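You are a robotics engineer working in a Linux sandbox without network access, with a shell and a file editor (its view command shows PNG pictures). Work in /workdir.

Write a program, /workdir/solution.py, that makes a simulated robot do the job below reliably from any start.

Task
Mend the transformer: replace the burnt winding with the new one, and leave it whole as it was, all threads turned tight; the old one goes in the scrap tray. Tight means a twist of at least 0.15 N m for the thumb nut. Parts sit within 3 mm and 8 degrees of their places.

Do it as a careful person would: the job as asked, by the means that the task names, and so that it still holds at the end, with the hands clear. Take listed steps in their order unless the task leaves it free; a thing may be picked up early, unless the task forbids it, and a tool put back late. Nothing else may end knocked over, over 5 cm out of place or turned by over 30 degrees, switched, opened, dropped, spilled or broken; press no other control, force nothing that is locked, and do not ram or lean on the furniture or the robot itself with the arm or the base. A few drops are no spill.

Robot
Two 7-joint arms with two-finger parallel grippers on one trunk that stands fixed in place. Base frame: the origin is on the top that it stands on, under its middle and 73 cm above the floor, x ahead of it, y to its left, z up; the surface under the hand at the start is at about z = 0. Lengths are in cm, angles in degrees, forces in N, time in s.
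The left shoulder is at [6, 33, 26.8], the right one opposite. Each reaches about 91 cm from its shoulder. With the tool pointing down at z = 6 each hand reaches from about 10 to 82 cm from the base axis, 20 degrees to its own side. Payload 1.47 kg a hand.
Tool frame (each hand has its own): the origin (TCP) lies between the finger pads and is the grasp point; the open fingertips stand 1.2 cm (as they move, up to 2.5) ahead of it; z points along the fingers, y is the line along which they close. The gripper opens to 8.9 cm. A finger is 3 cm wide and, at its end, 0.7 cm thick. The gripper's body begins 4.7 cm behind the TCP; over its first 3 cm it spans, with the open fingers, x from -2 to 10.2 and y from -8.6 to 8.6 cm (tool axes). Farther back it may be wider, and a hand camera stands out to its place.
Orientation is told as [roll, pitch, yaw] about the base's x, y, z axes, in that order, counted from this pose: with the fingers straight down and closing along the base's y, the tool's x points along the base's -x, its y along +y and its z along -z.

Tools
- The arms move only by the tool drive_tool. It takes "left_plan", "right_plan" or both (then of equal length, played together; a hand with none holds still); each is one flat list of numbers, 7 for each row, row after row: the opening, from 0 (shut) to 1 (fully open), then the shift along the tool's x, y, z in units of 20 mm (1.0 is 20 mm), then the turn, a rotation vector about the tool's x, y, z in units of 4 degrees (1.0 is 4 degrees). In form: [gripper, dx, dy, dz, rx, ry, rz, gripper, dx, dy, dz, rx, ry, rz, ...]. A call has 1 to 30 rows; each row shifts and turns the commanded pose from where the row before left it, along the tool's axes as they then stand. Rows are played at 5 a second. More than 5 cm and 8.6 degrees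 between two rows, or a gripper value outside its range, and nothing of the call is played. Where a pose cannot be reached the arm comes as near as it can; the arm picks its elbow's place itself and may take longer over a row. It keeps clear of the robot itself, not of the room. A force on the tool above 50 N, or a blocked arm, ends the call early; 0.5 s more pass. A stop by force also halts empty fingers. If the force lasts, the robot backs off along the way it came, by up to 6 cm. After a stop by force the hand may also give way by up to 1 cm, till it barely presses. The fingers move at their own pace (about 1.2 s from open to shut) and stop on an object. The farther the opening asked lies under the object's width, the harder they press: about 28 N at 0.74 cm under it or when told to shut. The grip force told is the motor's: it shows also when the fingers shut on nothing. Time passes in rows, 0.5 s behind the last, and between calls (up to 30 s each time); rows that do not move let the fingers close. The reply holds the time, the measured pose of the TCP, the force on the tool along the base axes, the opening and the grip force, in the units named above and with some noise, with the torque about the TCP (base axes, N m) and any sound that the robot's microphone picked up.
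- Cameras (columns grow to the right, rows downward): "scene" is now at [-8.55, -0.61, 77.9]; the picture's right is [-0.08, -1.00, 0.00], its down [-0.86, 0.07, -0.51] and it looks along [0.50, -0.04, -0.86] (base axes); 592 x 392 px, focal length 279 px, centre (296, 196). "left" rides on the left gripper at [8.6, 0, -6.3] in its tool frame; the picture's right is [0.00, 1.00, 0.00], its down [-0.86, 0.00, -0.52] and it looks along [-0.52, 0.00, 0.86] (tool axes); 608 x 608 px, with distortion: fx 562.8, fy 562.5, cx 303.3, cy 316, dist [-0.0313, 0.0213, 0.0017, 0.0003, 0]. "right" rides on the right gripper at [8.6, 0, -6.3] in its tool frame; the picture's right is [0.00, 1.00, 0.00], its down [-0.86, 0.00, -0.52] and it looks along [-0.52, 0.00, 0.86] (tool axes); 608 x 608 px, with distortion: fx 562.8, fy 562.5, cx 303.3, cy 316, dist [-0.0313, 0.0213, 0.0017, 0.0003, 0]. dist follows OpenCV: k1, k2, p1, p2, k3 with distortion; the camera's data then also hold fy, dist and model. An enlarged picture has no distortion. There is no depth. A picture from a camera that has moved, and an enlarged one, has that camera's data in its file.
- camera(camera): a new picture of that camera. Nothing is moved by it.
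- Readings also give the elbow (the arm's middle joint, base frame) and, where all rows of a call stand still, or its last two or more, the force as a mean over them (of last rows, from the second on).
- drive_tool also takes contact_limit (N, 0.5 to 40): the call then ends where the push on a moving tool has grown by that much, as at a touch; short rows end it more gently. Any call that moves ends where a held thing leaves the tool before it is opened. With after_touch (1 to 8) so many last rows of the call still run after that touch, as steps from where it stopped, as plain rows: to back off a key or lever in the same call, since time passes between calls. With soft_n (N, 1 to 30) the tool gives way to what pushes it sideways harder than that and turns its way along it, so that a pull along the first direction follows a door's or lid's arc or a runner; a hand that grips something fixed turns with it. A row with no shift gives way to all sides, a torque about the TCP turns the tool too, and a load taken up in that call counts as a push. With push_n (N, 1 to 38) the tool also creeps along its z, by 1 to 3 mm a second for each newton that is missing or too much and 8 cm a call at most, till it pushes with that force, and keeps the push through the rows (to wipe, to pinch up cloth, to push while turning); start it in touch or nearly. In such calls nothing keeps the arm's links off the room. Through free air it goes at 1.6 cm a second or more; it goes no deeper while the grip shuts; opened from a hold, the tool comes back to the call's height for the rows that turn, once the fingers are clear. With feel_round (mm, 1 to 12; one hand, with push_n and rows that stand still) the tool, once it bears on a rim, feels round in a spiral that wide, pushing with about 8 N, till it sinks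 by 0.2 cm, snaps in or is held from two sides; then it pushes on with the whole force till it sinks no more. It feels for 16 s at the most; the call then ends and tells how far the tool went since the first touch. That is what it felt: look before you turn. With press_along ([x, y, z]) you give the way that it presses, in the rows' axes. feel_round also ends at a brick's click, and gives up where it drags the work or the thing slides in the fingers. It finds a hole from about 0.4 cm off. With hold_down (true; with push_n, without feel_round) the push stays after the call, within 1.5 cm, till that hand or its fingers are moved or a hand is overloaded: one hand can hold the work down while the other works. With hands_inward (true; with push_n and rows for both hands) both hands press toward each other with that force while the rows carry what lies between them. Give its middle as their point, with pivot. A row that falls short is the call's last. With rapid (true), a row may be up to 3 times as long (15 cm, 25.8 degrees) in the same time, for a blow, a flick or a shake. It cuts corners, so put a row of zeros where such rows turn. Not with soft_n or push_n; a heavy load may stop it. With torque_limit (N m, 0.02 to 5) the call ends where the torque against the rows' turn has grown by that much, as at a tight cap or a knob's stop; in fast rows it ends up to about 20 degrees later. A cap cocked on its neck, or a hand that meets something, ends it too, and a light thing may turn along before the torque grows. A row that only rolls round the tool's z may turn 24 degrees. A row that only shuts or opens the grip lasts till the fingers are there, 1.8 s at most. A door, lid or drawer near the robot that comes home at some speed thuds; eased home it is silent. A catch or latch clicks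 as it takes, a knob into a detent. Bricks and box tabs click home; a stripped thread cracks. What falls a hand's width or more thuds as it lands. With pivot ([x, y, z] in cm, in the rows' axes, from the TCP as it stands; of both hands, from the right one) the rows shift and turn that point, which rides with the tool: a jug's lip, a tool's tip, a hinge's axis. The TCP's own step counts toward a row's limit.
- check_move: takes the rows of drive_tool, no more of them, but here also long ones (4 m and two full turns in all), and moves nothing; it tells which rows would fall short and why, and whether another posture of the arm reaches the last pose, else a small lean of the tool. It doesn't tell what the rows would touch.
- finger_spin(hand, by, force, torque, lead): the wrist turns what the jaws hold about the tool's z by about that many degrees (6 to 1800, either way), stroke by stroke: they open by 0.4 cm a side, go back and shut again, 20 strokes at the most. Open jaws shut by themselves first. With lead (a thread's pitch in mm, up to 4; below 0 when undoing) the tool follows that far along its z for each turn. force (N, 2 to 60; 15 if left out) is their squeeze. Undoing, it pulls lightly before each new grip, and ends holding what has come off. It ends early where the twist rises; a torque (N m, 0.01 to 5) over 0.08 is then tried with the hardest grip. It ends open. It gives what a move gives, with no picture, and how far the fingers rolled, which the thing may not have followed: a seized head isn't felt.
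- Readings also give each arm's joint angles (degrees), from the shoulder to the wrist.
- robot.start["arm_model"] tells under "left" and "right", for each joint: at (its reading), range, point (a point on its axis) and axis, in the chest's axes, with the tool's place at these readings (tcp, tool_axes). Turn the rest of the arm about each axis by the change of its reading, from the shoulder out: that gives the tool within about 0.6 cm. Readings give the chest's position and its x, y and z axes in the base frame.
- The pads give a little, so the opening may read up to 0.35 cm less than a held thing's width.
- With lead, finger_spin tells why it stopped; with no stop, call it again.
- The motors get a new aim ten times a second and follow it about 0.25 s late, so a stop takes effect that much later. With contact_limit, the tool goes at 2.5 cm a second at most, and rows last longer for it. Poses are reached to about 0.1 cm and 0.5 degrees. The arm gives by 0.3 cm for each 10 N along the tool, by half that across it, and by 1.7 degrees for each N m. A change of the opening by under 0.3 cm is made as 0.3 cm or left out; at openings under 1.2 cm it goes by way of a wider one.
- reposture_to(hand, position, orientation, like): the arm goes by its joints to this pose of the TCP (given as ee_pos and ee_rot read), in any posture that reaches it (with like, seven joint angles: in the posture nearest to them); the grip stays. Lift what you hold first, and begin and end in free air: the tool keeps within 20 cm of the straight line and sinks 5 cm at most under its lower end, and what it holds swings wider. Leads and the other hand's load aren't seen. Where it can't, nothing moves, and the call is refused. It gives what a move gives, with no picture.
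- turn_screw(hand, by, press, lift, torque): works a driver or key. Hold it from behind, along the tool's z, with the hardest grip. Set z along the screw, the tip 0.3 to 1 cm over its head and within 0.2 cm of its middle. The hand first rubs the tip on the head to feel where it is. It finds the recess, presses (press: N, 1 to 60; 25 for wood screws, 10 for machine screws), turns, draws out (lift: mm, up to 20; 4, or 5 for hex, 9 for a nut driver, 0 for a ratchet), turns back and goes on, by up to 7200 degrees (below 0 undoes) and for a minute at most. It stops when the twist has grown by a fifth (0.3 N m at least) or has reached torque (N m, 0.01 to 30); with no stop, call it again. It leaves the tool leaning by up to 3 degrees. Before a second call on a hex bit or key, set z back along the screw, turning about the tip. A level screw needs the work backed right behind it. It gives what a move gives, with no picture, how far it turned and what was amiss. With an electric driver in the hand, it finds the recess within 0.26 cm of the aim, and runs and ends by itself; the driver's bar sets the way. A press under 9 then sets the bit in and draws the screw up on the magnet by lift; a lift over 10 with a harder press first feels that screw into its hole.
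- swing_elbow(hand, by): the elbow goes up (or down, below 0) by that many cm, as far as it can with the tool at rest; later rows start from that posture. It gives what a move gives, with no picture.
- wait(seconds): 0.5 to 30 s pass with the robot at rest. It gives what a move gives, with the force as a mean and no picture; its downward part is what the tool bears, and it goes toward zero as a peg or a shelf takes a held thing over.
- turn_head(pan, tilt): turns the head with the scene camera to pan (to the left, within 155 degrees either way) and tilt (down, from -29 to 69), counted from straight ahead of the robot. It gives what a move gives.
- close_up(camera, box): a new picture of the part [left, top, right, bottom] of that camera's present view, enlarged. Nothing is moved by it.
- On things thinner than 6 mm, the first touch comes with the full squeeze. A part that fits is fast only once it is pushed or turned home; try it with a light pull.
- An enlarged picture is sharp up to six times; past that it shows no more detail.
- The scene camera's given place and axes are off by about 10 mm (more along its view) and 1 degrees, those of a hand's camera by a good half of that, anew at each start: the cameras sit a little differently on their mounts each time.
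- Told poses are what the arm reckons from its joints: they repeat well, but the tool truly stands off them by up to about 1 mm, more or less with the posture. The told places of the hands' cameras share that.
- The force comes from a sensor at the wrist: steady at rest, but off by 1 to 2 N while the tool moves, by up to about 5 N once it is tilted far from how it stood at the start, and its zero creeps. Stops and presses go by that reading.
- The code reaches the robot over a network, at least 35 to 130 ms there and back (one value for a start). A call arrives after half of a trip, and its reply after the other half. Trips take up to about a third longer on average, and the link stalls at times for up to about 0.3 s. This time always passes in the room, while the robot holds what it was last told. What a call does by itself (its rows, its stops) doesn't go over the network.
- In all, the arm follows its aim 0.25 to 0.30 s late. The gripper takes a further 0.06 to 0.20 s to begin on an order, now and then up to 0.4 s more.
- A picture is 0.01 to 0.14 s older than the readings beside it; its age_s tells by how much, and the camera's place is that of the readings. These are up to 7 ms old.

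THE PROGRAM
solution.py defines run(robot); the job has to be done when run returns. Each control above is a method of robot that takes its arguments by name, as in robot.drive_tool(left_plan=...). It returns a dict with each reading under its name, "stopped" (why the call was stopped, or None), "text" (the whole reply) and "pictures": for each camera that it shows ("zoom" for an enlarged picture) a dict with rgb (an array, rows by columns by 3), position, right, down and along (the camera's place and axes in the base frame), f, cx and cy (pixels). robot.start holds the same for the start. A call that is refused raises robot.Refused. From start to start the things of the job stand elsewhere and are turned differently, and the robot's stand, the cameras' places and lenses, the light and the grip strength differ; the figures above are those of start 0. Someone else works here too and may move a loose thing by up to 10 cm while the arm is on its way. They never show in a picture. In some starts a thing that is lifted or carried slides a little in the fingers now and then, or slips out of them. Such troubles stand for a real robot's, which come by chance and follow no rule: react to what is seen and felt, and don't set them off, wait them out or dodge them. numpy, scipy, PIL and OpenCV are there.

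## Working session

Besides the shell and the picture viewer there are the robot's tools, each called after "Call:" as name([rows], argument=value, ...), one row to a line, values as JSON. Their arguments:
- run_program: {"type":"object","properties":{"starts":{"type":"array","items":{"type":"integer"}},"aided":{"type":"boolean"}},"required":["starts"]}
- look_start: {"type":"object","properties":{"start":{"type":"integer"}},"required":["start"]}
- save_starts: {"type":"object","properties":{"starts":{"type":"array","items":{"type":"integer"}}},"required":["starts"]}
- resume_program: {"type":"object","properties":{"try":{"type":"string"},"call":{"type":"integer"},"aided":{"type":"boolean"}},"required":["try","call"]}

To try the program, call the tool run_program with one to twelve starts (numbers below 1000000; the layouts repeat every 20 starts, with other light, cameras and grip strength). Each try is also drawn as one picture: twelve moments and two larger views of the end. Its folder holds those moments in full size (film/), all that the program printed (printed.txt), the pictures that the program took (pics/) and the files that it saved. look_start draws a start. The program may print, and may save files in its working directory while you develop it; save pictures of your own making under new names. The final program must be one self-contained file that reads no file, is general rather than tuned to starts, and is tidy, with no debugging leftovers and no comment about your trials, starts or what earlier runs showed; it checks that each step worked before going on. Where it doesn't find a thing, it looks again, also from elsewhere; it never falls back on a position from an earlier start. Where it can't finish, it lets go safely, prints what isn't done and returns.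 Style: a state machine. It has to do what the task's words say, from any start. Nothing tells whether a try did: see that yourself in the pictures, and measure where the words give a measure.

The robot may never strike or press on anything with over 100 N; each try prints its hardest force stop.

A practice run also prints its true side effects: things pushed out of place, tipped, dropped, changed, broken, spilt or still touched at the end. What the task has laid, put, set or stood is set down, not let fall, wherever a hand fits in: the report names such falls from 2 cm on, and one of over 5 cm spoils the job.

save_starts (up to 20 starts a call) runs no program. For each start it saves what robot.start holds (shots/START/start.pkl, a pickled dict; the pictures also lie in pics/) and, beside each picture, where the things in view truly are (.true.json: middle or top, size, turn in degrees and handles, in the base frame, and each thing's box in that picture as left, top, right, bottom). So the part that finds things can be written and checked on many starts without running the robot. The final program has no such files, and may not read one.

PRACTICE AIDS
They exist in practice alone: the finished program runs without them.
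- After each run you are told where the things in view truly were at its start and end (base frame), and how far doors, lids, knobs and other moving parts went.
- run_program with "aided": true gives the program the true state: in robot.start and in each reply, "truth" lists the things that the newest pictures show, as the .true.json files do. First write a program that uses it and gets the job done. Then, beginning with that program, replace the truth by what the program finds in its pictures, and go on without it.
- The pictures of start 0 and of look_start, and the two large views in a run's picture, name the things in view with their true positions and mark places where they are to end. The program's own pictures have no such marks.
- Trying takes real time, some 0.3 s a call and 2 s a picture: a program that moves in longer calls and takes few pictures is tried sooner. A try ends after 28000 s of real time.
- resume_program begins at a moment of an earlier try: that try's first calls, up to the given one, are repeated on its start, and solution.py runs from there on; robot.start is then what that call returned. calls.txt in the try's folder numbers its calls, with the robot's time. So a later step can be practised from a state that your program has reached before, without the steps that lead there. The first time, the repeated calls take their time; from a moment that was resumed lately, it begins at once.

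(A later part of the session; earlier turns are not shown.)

Call:
run_program(starts=[100,107,113,114,115,116,117,119], aided=true)

```text
start 100: the program ran to its end; ended at 1070 s after 634 calls; force stops 0; side effects: none; picture: runs/040_start100/film.png
truly, at the start (base frame, cm): copper coil middle [15.8, 5.2, 5.1], turned -90.0 degrees; new winding middle [15.6, -15.8, 1.7], turned -136.0 degrees; red insulating collar middle [15.8, 0.8, 6.3], turned -90.0 degrees; upper ferrite core middle [15.8, 3.0, 6.8], turned -90.0 degrees; clamp bar middle [15.8, 3.0, 9.1], turned -90.0 degrees; thumb nut middle [15.8, 9.0, 10.3], turned -90.0 degrees; thumb nut middle [15.8, -3.0, 10.3], turned -90.0 degrees; burnt winding middle [15.8, 0.8, 5.1], turned -90.0 degrees; leaflet middle [38.6, 9.5, 13.3], turned -77.0 degrees; scrap tray middle [26.6, -27.9, 1.3], turned -103.0 degrees; transformer frame middle [15.8, 3.0, 5.3], turned -90.0 degrees
truly, at the end (base frame, cm): copper coil middle [15.9, 5.2, 5.1], turned -90.0 degrees; new winding middle [15.8, 0.8, 5.1], turned -175.0 degrees; red insulating collar middle [15.8, 0.9, 6.3], turned -85.0 degrees; upper ferrite core middle [15.8, 3.1, 6.8], turned -91.0 degrees; clamp bar middle [15.9, 2.9, 9.1], turned -91.0 degrees; thumb nut middle [15.9, 9.0, 10.3], turned 34.0 degrees; thumb nut middle [15.8, -3.0, 10.3], turned -7.0 degrees; burnt winding middle [27.0, -26.6, 2.1], turned -70.0 degrees; transformer frame middle [15.8, 3.0, 5.3], turned -91.0 degrees; leaflet middle [38.6, 9.5, 13.3], turned -77.0 degrees
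pick: the new winding slipped out

start 107: the program ran to its end; ended at 1257 s after 788 calls; force stops 0; side effects: none; picture: runs/040_start107/film.png
truly, at the start (base frame, cm): copper coil middle [15.8, -4.8, 5.1], turned -90.0 degrees; new winding middle [-0.7, -15.0, 1.7], turned 103.0 degrees; red insulating collar middle [15.8, -9.2, 6.3], turned -90.0 degrees; upper ferrite core middle [15.8, -7.0, 6.8], turned -90.0 degrees; clamp bar middle [15.8, -7.0, 9.1], turned -90.0 degrees; thumb nut middle [15.8, -1.0, 10.3], turned -90.0 degrees; thumb nut middle [15.8, -13.0, 10.3], turned -90.0 degrees; burnt winding middle [15.8, -9.2, 5.1], turned -90.0 degrees; scrap top [24.0, -38.7, 0.4], turned -90.0 degrees; leaflet middle [40.0, 5.5, 13.3], turned -80.0 degrees; transformer frame middle [15.8, -7.0, 5.3], turned -90.0 degrees; scrap tray middle [24.0, -38.7, 1.3], turned -90.0 degrees
truly, at the end (base frame, cm): copper coil middle [15.7, -4.8, 5.1], turned -88.0 degrees; new winding middle [15.7, -9.1, 5.1], turned 24.0 degrees; red insulating collar middle [15.8, -9.2, 6.3], turned -86.0 degrees; upper ferrite core middle [15.7, -7.0, 6.8], turned -90.0 degrees; clamp bar middle [15.7, -6.9, 9.1], turned 91.0 degrees; thumb nut middle [15.7, -1.0, 10.3], turned -10.0 degrees; thumb nut middle [15.8, -13.0, 10.3], turned -77.0 degrees; burnt winding middle [27.1, -38.6, 2.1], turned 165.0 degrees; transformer frame middle [15.7, -7.0, 5.3], turned -90.0 degrees; leaflet middle [40.0, 5.5, 13.3], turned -80.0 degrees
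unscrew: no room to turn the second thumb nut
pick: the upper core slipped out
pick: the upper core slipped out
insert: the clamp bar slipped out
pick: the first thumb nut slipped out

start 113: the program ran to its end; ended at 1130 s after 673 calls; force stops 0; side effects: none; picture: runs/040_start113/film.png
truly, at the start (base frame, cm): copper coil middle [25.8, -4.8, 5.1], turned -90.0 degrees; new winding middle [28.4, 11.2, 1.7], turned -39.0 degrees; red insulating collar middle [25.8, -9.2, 6.3], turned -90.0 degrees; upper ferrite core middle [25.8, -7.0, 6.8], turned -90.0 degrees; clamp bar middle [25.8, -7.0, 9.1], turned -90.0 degrees; thumb nut middle [25.8, -1.0, 10.3], turned -90.0 degrees; thumb nut middle [25.8, -13.0, 10.3], turned -90.0 degrees; burnt winding middle [25.8, -9.2, 5.1], turned -90.0 degrees; leaflet middle [47.8, 2.0, 13.3], turned -83.0 degrees; red valve middle [21.8, -68.0, 4.6], turned -65.0 degrees; red valve middle [28.3, -68.0, 4.6], turned -80.0 degrees; red valve middle [25.0, -62.0, 4.6], turned -130.0 degrees; black valve middle [34.8, -68.0, 6.3], turned -105.0 degrees; green valve middle [31.6, -62.0, 5.4], turned -45.0 degrees; valve stand middle [28.3, -65.0, 1.2], turned -90.0 degrees; transformer frame middle [25.8, -7.0, 5.3], turned -90.0 degrees
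truly, at the end (base frame, cm): copper coil middle [25.5, -6.4, 5.1], turned -87.0 degrees; new winding middle [25.5, -10.8, 5.1], turned -134.0 degrees; red insulating collar middle [25.5, -10.9, 6.3], turned -90.0 degrees; upper ferrite core middle [25.5, -8.6, 6.8], turned -90.0 degrees; clamp bar middle [25.4, -8.6, 9.1], turned -89.0 degrees; thumb nut middle [25.4, -2.6, 10.3], turned -104.0 degrees; thumb nut middle [25.5, -14.6, 10.3], turned -79.0 degrees; burnt winding middle [25.1, -31.3, 2.3], turned -144.0 degrees; scrap top [21.5, -30.7, 0.4], turned -99.0 degrees; transformer frame middle [25.5, -8.6, 5.3], turned -90.0 degrees; leaflet middle [47.8, 2.0, 13.3], turned -83.0 degrees; scrap tray middle [21.5, -30.7, 1.3], turned -99.0 degrees
pick: the burnt winding has turned in the fingers
insert: the transformer is not where it was
inspect: the burnt winding is not in the tray

start 114: the program ran to its end; ended at 1041 s after 666 calls; force stops 0; side effects: none; picture: runs/040_start114/film.png
truly, at the start (base frame, cm): copper coil middle [20.8, 20.2, 5.1], turned -90.0 degrees; new winding middle [6.5, 11.6, 1.7], turned 142.0 degrees; red insulating collar middle [20.8, 15.8, 6.3], turned -90.0 degrees; upper ferrite core middle [20.8, 18.0, 6.8], turned -90.0 degrees; clamp bar middle [20.8, 18.0, 9.1], turned -90.0 degrees; thumb nut middle [20.8, 24.0, 10.3], turned -90.0 degrees; thumb nut middle [20.8, 12.0, 10.3], turned -90.0 degrees; burnt winding middle [20.8, 15.8, 5.1], turned -90.0 degrees; leaflet middle [46.8, 17.7, 13.3], turned -83.0 degrees; transformer frame middle [20.8, 18.0, 5.3], turned -90.0 degrees
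truly, at the end (base frame, cm): copper coil middle [20.8, 20.1, 5.1], turned -90.0 degrees; new winding middle [20.7, 15.8, 5.1], turned 102.0 degrees; red insulating collar middle [20.8, 15.8, 6.3], turned -80.0 degrees; upper ferrite core middle [20.7, 18.0, 6.8], turned -91.0 degrees; clamp bar middle [20.7, 18.0, 9.1], turned -91.0 degrees; thumb nut middle [20.8, 24.0, 10.3], turned -166.0 degrees; thumb nut middle [20.8, 12.0, 10.3], turned -81.0 degrees; transformer frame middle [20.8, 18.0, 5.3], turned -90.0 degrees; leaflet middle [46.8, 17.7, 13.3], turned -83.0 degrees
pick: no way to the place for the clamp bar

start 115: the program ran to its end; ended at 1290 s after 731 calls; force stops 0; side effects: none; picture: runs/040_start115/film.png
truly, at the start (base frame, cm): copper coil middle [25.8, 5.2, 5.1], turned -90.0 degrees; new winding middle [11.3, -16.0, 1.7], turned 111.0 degrees; red insulating collar middle [25.8, 0.8, 6.3], turned -90.0 degrees; upper ferrite core middle [25.8, 3.0, 6.8], turned -90.0 degrees; clamp bar middle [25.8, 3.0, 9.1], turned -90.0 degrees; thumb nut middle [25.8, 9.0, 10.3], turned -90.0 degrees; thumb nut middle [25.8, -3.0, 10.3], turned -90.0 degrees; burnt winding middle [25.8, 0.8, 5.1], turned -90.0 degrees; scrap top [27.1, -21.2, 0.4], turned -52.0 degrees; leaflet middle [49.3, -2.2, 13.3], turned -90.0 degrees; scrap tray middle [27.1, -21.2, 1.3], turned -52.0 degrees; transformer frame middle [25.8, 3.0, 5.3], turned -90.0 degrees; green valve middle [31.6, -52.0, 5.4], turned -45.0 degrees; white top cap middle [25.8, -45.0, 0.9], turned 90.0 degrees; red valve middle [25.0, -52.0, 4.6], turned -130.0 degrees; black valve middle [34.8, -58.0, 6.3], turned -105.0 degrees
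truly, at the end (base frame, cm): copper coil middle [25.8, 5.2, 5.1], turned -90.0 degrees; new winding middle [25.7, 0.8, 5.1], turned 97.0 degrees; red insulating collar middle [25.7, 0.8, 6.3], turned -96.0 degrees; upper ferrite core middle [25.8, 3.0, 6.8], turned -91.0 degrees; clamp bar middle [25.8, 3.0, 9.1], turned -90.0 degrees; thumb nut middle [25.8, 9.0, 10.3], turned -119.0 degrees; thumb nut middle [25.8, -3.0, 10.3], turned -98.0 degrees; burnt winding middle [27.0, -21.1, 2.1], turned 158.0 degrees; scrap top [27.1, -21.2, 0.4], turned -52.0 degrees; transformer frame middle [25.8, 3.0, 5.3], turned -90.0 degrees; leaflet middle [49.3, -2.2, 13.3], turned -90.0 degrees; scrap tray middle [27.1, -21.2, 1.3], turned -52.0 degrees
screw_down: the first thumb nut does not get tight

start 116: the program ran to its end; ended at 1036 s after 640 calls; force stops 0; side effects: none; picture: runs/040_start116/film.png
truly, at the start (base frame, cm): copper coil middle [30.8, -4.8, 5.1], turned -90.0 degrees; new winding middle [37.1, -23.1, 1.7], turned 86.0 degrees; red insulating collar middle [30.8, -9.2, 6.3], turned -90.0 degrees; upper ferrite core middle [30.8, -7.0, 6.8], turned -90.0 degrees; clamp bar middle [30.8, -7.0, 9.1], turned -90.0 degrees; thumb nut middle [30.8, -1.0, 10.3], turned -90.0 degrees; thumb nut middle [30.8, -13.0, 10.3], turned -90.0 degrees; burnt winding middle [30.8, -9.2, 5.1], turned -90.0 degrees; scrap top [19.5, -27.1, 0.4], turned -19.0 degrees; leaflet middle [56.8, 1.9, 13.3], turned -87.0 degrees; transformer frame middle [30.8, -7.0, 5.3], turned -90.0 degrees; valve stand middle [33.3, -65.0, 1.2], turned -90.0 degrees
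truly, at the end (base frame, cm): copper coil middle [30.8, -4.8, 5.1], turned -90.0 degrees; new winding middle [30.8, -9.2, 5.1], turned 93.0 degrees; red insulating collar middle [30.8, -9.2, 6.3], turned -103.0 degrees; upper ferrite core middle [30.8, -7.0, 6.8], turned -91.0 degrees; clamp bar middle [30.8, -6.9, 9.1], turned -91.0 degrees; thumb nut middle [30.8, -1.0, 10.3], turned -150.0 degrees; thumb nut middle [30.7, -13.0, 10.3], turned -85.0 degrees; burnt winding middle [20.0, -24.9, 2.1], turned -93.0 degrees; scrap top [19.6, -27.1, 0.4], turned -19.0 degrees; transformer frame middle [30.7, -7.0, 5.3], turned -90.0 degrees; leaflet middle [56.8, 1.9, 13.3], turned -87.0 degrees; scrap tray middle [19.6, -27.1, 1.3], turned -19.0 degrees

start 117: the program ran to its end; ended at 956 s after 606 calls; force stops 0; side effects: none; picture: runs/040_start117/film.png
truly, at the start (base frame, cm): copper coil middle [20.8, 0.2, 5.1], turned -90.0 degrees; new winding middle [4.7, -13.1, 1.7], turned -177.0 degrees; red insulating collar middle [20.8, -4.2, 6.3], turned -90.0 degrees; upper ferrite core middle [20.8, -2.0, 6.8], turned -90.0 degrees; clamp bar middle [20.8, -2.0, 9.1], turned -90.0 degrees; thumb nut middle [20.8, 4.0, 10.3], turned -90.0 degrees; thumb nut middle [20.8, -8.0, 10.3], turned -90.0 degrees; burnt winding middle [20.8, -4.2, 5.1], turned -90.0 degrees; scrap top [25.9, -23.5, 0.4], turned 163.0 degrees; leaflet middle [47.8, 7.7, 13.3], turned -78.0 degrees; scrap tray middle [25.9, -23.5, 1.3], turned 163.0 degrees; white top cap middle [20.8, -50.0, 0.9], turned 90.0 degrees; transformer frame middle [20.8, -2.0, 5.3], turned -90.0 degrees; valve stand middle [23.3, -60.0, 1.2], turned -90.0 degrees
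truly, at the end (base frame, cm): copper coil middle [20.8, 0.2, 5.1], turned -90.0 degrees; new winding middle [20.9, -4.2, 5.1], turned 159.0 degrees; red insulating collar middle [20.9, -4.2, 6.3], turned -92.0 degrees; upper ferrite core middle [20.9, -2.0, 6.8], turned -89.0 degrees; clamp bar middle [20.8, -2.0, 9.1], turned -90.0 degrees; thumb nut middle [20.8, 4.0, 10.3], turned -87.0 degrees; thumb nut middle [20.8, -8.0, 10.3], turned -79.0 degrees; burnt winding middle [25.9, -23.6, 2.1], turned -163.0 degrees; scrap top [25.9, -23.5, 0.4], turned 163.0 degrees; transformer frame middle [20.8, -2.0, 5.3], turned -90.0 degrees; leaflet middle [47.8, 7.7, 13.3], turned -78.0 degrees; scrap tray middle [25.9, -23.5, 1.3], turned 163.0 degrees
pick: the new winding is not where it was

start 119: the program ran to its end; ended at 1458 s after 876 calls; force stops 0; side effects: none; picture: runs/040_start119/film.png
truly, at the start (base frame, cm): copper coil middle [20.8, 5.2, 5.1], turned -90.0 degrees; new winding middle [25.3, -15.1, 1.7], turned -50.0 degrees; red insulating collar middle [20.8, 0.8, 6.3], turned -90.0 degrees; upper ferrite core middle [20.8, 3.0, 6.8], turned -90.0 degrees; clamp bar middle [20.8, 3.0, 9.1], turned -90.0 degrees; thumb nut middle [20.8, 9.0, 10.3], turned -90.0 degrees; thumb nut middle [20.8, -3.0, 10.3], turned -90.0 degrees; burnt winding middle [20.8, 0.8, 5.1], turned -90.0 degrees; leaflet middle [44.7, -1.3, 13.3], turned -87.0 degrees; transformer frame middle [20.8, 3.0, 5.3], turned -90.0 degrees; green valve middle [26.6, -52.0, 5.4], turned -45.0 degrees
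truly, at the end (base frame, cm): copper coil middle [20.8, 5.2, 5.1], turned -90.0 degrees; new winding middle [20.8, 0.8, 5.1], turned -49.0 degrees; red insulating collar middle [20.8, 0.8, 6.3], turned 18.0 degrees; upper ferrite core middle [20.8, 3.0, 6.8], turned -90.0 degrees; clamp bar middle [20.8, 3.0, 9.1], turned -90.0 degrees; thumb nut middle [20.8, 9.0, 10.3], turned -79.0 degrees; thumb nut middle [20.8, -3.0, 10.3], turned -121.0 degrees; burnt winding middle [6.4, -15.8, 2.1], turned -100.0 degrees; transformer frame middle [20.8, 3.0, 5.3], turned -90.0 degrees; leaflet middle [44.7, -1.3, 13.3], turned -87.0 degrees; scrap tray middle [5.8, -16.4, 1.3], turned 47.0 degrees
pick: the upper core slipped out
insert: the first thumb nut slipped out
pick: the second thumb nut is not where it was
insert: the second thumb nut slipped out
```

```bash
cd /workdir; echo ---113; grep -n '^==\|^!!\|# best\|# cand\|# grip\|# touch\|# confirm' runs/040_start113/log.txt | cut -c1-235 | sed -n '/pick burnt/,$p' | head -90
```

```text
---113
322:== pick burnt winding call=266 real=291
324:   # best 0.1s [25.80,-9.28,6.54] [-120.12,-0.00,0.00] w 5.20 play 1.3 cost 0 wrist -10 room 0.96
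327:   # confirm True [0.83] transformer mid=[25.84,-7.09,5.28] yaw=-90.1 lean=0.1 TRUE [25.8, -7.0, 5.3] yaw=-90.0 tilt=0 err=[0.04,-0.09,-0.02]
334:!! setback the burnt winding has turned in the fingers
335:== recover burnt winding call=274 real=298
339:== set_down burnt winding call=277 real=300
341:   # best 0.8s [24.56,-31.33,3.65] [170.74,-6.13,-0.17] w 2.03 play 1.3 cost 48 wrist 14 room 1.65
344:   # grip False [0.19, 0.26] in_hand [-0.01,0.00,3.13] tilt [0.18,-0.05] burnt winding mid=[24.51,-31.31,13.79] yaw=-98.9 lean=6.3 TRUE [25.1, -31.4, 11.5] yaw=-143.0 tilt=22 err=[-0.59,0.09,2.29]
345:   # confirm True [0.61] scrap tray mid=[21.40,-30.76,1.36] yaw=80.7 lean=0.8 TRUE [21.4, -30.7, 1.3] yaw=-99.0 tilt=0 err=[-0.00,-0.06,0.06]
348:   # touch burnt winding above 2.39
351:== pick new winding call=284 real=309
353:   # best 0.1s [28.50,11.08,3.13] [-24.55,-0.00,0.00] w 5.20 play 1.3 cost 19 wrist -92 room 2.00
357:   # confirm True [0.88] new winding mid=[28.42,11.13,1.79] yaw=-173.8 lean=0.1 TRUE [28.4, 11.2, 1.7] yaw=-39.0 tilt=0 err=[0.02,-0.07,0.09]
362:== insert new winding call=292 real=315
364:   # best 0.1s [25.84,-9.29,6.54] [-120.13,0.01,0.05] w 5.20 play 1.3 cost 0 wrist -10 room 0.96
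367:   # confirm False [0.37] transformer mid=[25.84,-7.09,5.28] yaw=-90.1 lean=0.1 TRUE [25.5, -8.6, 5.3] yaw=-89.0 tilt=0 err=[0.34,1.51,-0.02]
368:!! setback the transformer is not where it was
369:== recover new winding call=295 real=318
373:== search transformer call=298 real=320
386:   # candidates transformer 3.0s [0.76, 0.64] ['transformer mid=[25.57,-8.73,5.20] yaw=-89.2 lean=0.1 TRUE [25.5, -8.6, 5.3] yaw=-89.0 tilt=0 err=[0.07,-0.13,-0.10]']
387:== insert new winding call=310 real=336
389:   # best 0.1s [25.60,-10.93,6.45] [-119.25,0.06,0.06] w 5.20 play 1.3 cost 0 wrist -12 room 0.96
392:   # confirm True [0.82] transformer mid=[25.55,-8.70,5.22] yaw=-89.2 lean=0.2 TRUE [25.5, -8.6, 5.3] yaw=-89.0 tilt=0 err=[0.05,-0.10,-0.08]
393:   # grip True [0.79] in_hand [-0.09,0.03,3.19] tilt [0.28,0.32] new winding mid=[25.60,-11.02,13.63] yaw=-29.5 lean=0.4 TRUE [25.6, -10.9, 13.6] yaw=-134.0 tilt=0 err=[0.00,-0.12,0.03]
397:   # confirm True [0.75] transformer mid=[25.55,-8.70,5.28] yaw=-89.3 lean=0.0 TRUE [25.5, -8.6, 5.3] yaw=-89.0 tilt=0 err=[0.05,-0.10,-0.02]
398:   # grip True [0.79] in_hand [-0.12,0.02,3.24] tilt [0.32,0.39] new winding mid=[25.61,-10.96,7.33] yaw=-29.0 lean=0.2 TRUE [25.6, -10.9, 7.3] yaw=-133.0 tilt=0 err=[0.01,-0.06,0.03]
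401:   # touch new winding above 0.02
405:   # confirm True [0.79] transformer mid=[25.55,-8.68,5.24] yaw=-89.2 lean=0.1 TRUE [25.5, -8.6, 5.3] yaw=-89.0 tilt=0 err=[0.05,-0.08,-0.06]
407:== pick collar call=321 real=349
409:   # best 0.1s [11.01,13.00,2.44] [-90.29,-0.00,0.00] w 4.80 play 1.3 cost 19 wrist -6 room 2.00
412:   # confirm True [0.84] collar mid=[11.02,13.08,0.51] yaw=168.0 lean=0.0 TRUE [10.9, 13.1, 0.4] yaw=-90.0 tilt=0 err=[0.12,-0.02,0.11]
417:== insert collar call=328 real=354
419:   # best 0.1s [25.58,-10.88,8.31] [-89.22,-0.11,-0.03] w 4.80 play 1.3 cost 0 wrist -42 room 2.00
422:   # confirm True [0.78] transformer mid=[25.55,-8.68,5.21] yaw=-89.2 lean=0.0 TRUE [25.5, -8.6, 5.3] yaw=-89.0 tilt=0 err=[0.05,-0.08,-0.09]
423:   # grip True [0.91] in_hand [-0.01,-0.03,2.60] tilt [0.54,-0.02] collar mid=[25.56,-10.96,12.22] yaw=1.0 lean=0.7 TRUE [25.5, -10.9, 12.2] yaw=-89.0 tilt=0 err=[0.06,-0.06,0.02]
427:   # confirm True [0.72] transformer mid=[25.54,-8.68,5.23] yaw=-89.2 lean=0.2 TRUE [25.5, -8.6, 5.3] yaw=-89.0 tilt=0 err=[0.04,-0.08,-0.07]
428:   # grip True [0.9] in_hand [-0.01,-0.01,2.60] tilt [0.47,-0.10] collar mid=[25.63,-10.86,7.85] yaw=0.5 lean=0.4 TRUE [25.6, -10.8, 7.8] yaw=-90.0 tilt=1 err=[0.03,-0.06,0.05]
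431:   # touch collar above 0.07
435:   # confirm True [0.81] transformer mid=[25.57,-8.70,5.28] yaw=-89.2 lean=0.0 TRUE [25.5, -8.6, 5.3] yaw=-89.0 tilt=0 err=[0.07,-0.10,-0.02]
437:== pick upper core call=339 real=365
439:   # best 0.1s [35.00,-25.00,4.80] [-90.36,-0.00,0.00] w 1.80 play 1.3 cost 19 wrist -74 room 2.00
442:   # confirm True [0.85] upper core mid=[35.03,-24.98,1.78] yaw=-90.3 lean=0.3 TRUE [35.0, -24.8, 1.8] yaw=-90.0 tilt=0 err=[0.03,-0.18,-0.02]
447:== insert upper core call=346 real=370
449:   # best 0.1s [25.56,-8.69,9.80] [-89.24,-0.30,0.13] w 1.80 play 1.3 cost 0 wrist -40 room 2.00
452:   # confirm True [0.83] transformer mid=[25.56,-8.70,5.23] yaw=-89.1 lean=0.1 TRUE [25.5, -8.6, 5.3] yaw=-89.0 tilt=0 err=[0.06,-0.10,-0.07]
453:   # grip True [0.82] in_hand [0.05,-0.00,4.79] tilt [-0.65,0.40] upper core mid=[25.57,-8.67,13.79] yaw=-89.1 lean=0.6 TRUE [25.5, -8.6, 13.8] yaw=-89.0 tilt=0 err=[0.07,-0.07,-0.01]
457:   # confirm True [0.78] transformer mid=[25.56,-8.68,5.27] yaw=-89.2 lean=0.2 TRUE [25.5, -8.6, 5.3] yaw=-89.0 tilt=0 err=[0.06,-0.08,-0.03]
458:   # grip True [0.77] in_hand [0.09,-0.03,4.80] tilt [-0.85,0.46] upper core mid=[25.58,-8.61,9.23] yaw=-89.2 lean=0.3 TRUE [25.6, -8.5, 9.2] yaw=-89.0 tilt=1 err=[-0.02,-0.11,0.03]
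461:   # touch upper core above 0.05
465:   # confirm True [0.74] transformer mid=[25.54,-8.69,5.27] yaw=-89.2 lean=0.2 TRUE [25.5, -8.6, 5.3] yaw=-89.0 tilt=0 err=[0.04,-0.09,-0.03]
467:== pick clamp bar call=357 real=380
469:   # best 0.1s [19.00,17.02,2.65] [-90.01,-0.00,0.00] w 2.00 play 1.3 cost 19 wrist -15 room 2.00
472:   # confirm True [0.84] clamp bar mid=[19.01,17.02,0.42] yaw=-90.1 lean=0.6 TRUE [18.9, 17.1, 0.5] yaw=-90.0 tilt=0 err=[0.11,-0.08,-0.08]
477:== insert clamp bar call=364 real=385
479:   # best 0.1s [25.53,-8.70,11.24] [-89.20,0.40,0.04] w 2.00 play 1.3 cost 0 wrist -40 room 2.00
482:   # confirm True [0.76] transformer mid=[25.56,-8.68,5.23] yaw=-89.1 lean=0.3 TRUE [25.5, -8.6, 5.3] yaw=-89.0 tilt=0 err=[0.06,-0.08,-0.07]
483:   # grip True [0.82] in_hand [0.01,-0.00,2.74] tilt [-0.79,0.44] clamp bar mid=[25.51,-8.74,12.36] yaw=-89.7 lean=1.2 TRUE [25.5, -8.6, 12.5] yaw=-89.0 tilt=1 err=[0.01,-0.14,-0.14]
486:   # touch clamp bar above -0.01
490:   # confirm True [0.74] transformer mid=[25.56,-8.73,5.24] yaw=-89.1 lean=0.2 TRUE [25.5, -8.6, 5.3] yaw=-89.0 tilt=0 err=[0.06,-0.13,-0.06]
492:== pick first thumb nut call=372 real=393
494:   # best 0.1s [14.99,5.03,2.79] [-99.66,-0.00,0.00] w 2.55 play 1.3 cost 19 wrist -4 room 2.00
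497:   # confirm True [0.88] first thumb nut mid=[15.00,5.06,0.71] yaw=-70.8 lean=0.1 TRUE [15.0, 5.2, 0.7] yaw=-135.0 tilt=0 err=[0.00,-0.14,0.01]
502:== insert first thumb nut call=379 real=398
524:   # best 0.1s [25.63,-14.72,12.96] [-14.10,-0.13,-0.04] w 2.55 play 1.3 cost 7 wrist -123 room 1.63
527:   # confirm True [0.74] transformer mid=[25.56,-8.71,5.35] yaw=-89.4 lean=0.1 TRUE [25.5, -8.6, 5.3] yaw=-89.0 tilt=0 err=[0.06,-0.11,0.05]
528:   # grip True [0.9, 0.53] in_hand [0.07,-0.10,2.81] tilt [0.16,-0.01] first thumb nut mid=[25.54,-14.84,12.59] yaw=75.5 lean=0.3 TRUE [25.5, -14.7, 12.6] yaw=-50.0 tilt=0 err=[0.04,-0.14,-0.01]
531:   # touch first thumb nut above -0.06
540:== screw_down first thumb nut call=411 real=420
562:   # best 0.1s [25.61,-14.71,12.99] [-2.00,-0.00,0.00] w 2.55 play 1.3 cost 0 wrist -135 room 1.63
566:   # confirm True [0.76] transformer mid=[25.48,-8.74,5.32] yaw=-89.8 lean=0.1 TRUE [25.5, -8.6, 5.3] yaw=-90.0 tilt=0 err=[-0.02,-0.14,0.02]
616:== pick second thumb nut call=482 real=507
618:   # best 0.2s [12.93,-7.00,2.79] [-84.77,-0.00,0.00] w 2.55 play 1.3 cost 19 wrist -20 room 2.00
621:   # confirm True [0.88] second thumb nut mid=[12.98,-6.95,0.78] yaw=4.7 lean=0.1 TRUE [12.9, -6.9, 0.7] yaw=-161.0 tilt=0 err=[0.08,-0.05,0.08]
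626:== insert second thumb nut call=489 real=512
648:   # best 0.1s [25.46,-2.74,13.03] [0.19,0.03,0.00] w 2.55 play 1.3 cost 7 wrist -123 room 1.63
651:   # confirm True [0.75] transformer mid=[25.47,-8.78,5.34] yaw=-89.5 lean=0.2 TRUE [25.5, -8.6, 5.3] yaw=-90.0 tilt=0 err=[-0.03,-0.18,0.04]
652:   # grip True [0.91, 0.55] in_hand [0.11,-0.10,2.83] tilt [-0.04,0.04] second thumb nut mid=[25.39,-2.83,12.67] yaw=90.0 lean=0.3 TRUE [25.3, -2.7, 12.7] yaw=-76.0 tilt=1 err=[0.09,-0.13,-0.03]
655:   # touch second thumb nut above -0.05
662:== screw_down second thumb nut call=519 real=536
684:   # best 0.1s [25.40,-2.79,12.99] [12.30,-0.00,0.00] w 2.55 play 1.3 cost 0 wrist -135 room 1.62
688:   # confirm True [0.75] transformer mid=[25.48,-8.77,5.33] yaw=-89.6 lean=0.0 TRUE [25.5, -8.6, 5.3] yaw=-90.0 tilt=0 err=[-0.02,-0.17,0.03]
790:== inspect  call=642 real=688
794:   # confirm True [0.88] scrap tray mid=[21.55,-30.79,1.28] yaw=80.9 lean=0.5 TRUE [21.5, -30.7, 1.3] yaw=-99.0 tilt=0 err=[0.05,-0.09,-0.02]
795:   # confirm True [0.56] burnt winding mid=[24.87,-30.73,4.54] yaw=77.9 lean=6.4 TRUE [25.1, -31.3, 2.3] yaw=-144.0 tilt=22 err=[-0.23,0.57,2.24]
796:!! setback the burnt winding is not in the tray
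797:== recover  call=645 real=690
799:== search burnt winding call=646 real=690
812:   # confirm True [0.77] transformer mid=[25.52,-8.73,5.26] yaw=-89.7 lean=0.1 TRUE [25.5, -8.6, 5.3] yaw=-90.0 tilt=0 err=[0.02,-0.13,-0.04]
813:   # candidates burnt winding 1.7s [0.82, 0.61, 0.44, 0.43, 0.0, 0.0] ['burnt winding mid=[25.13,-31.42,2.35] yaw=-99.5 lean=21.3 TRUE [25.1, -31.3, 2.3] yaw=-144.0 tilt=22 err=[0.03,-0.12,0.05]']
814:== inspect  call=658 real=700
```

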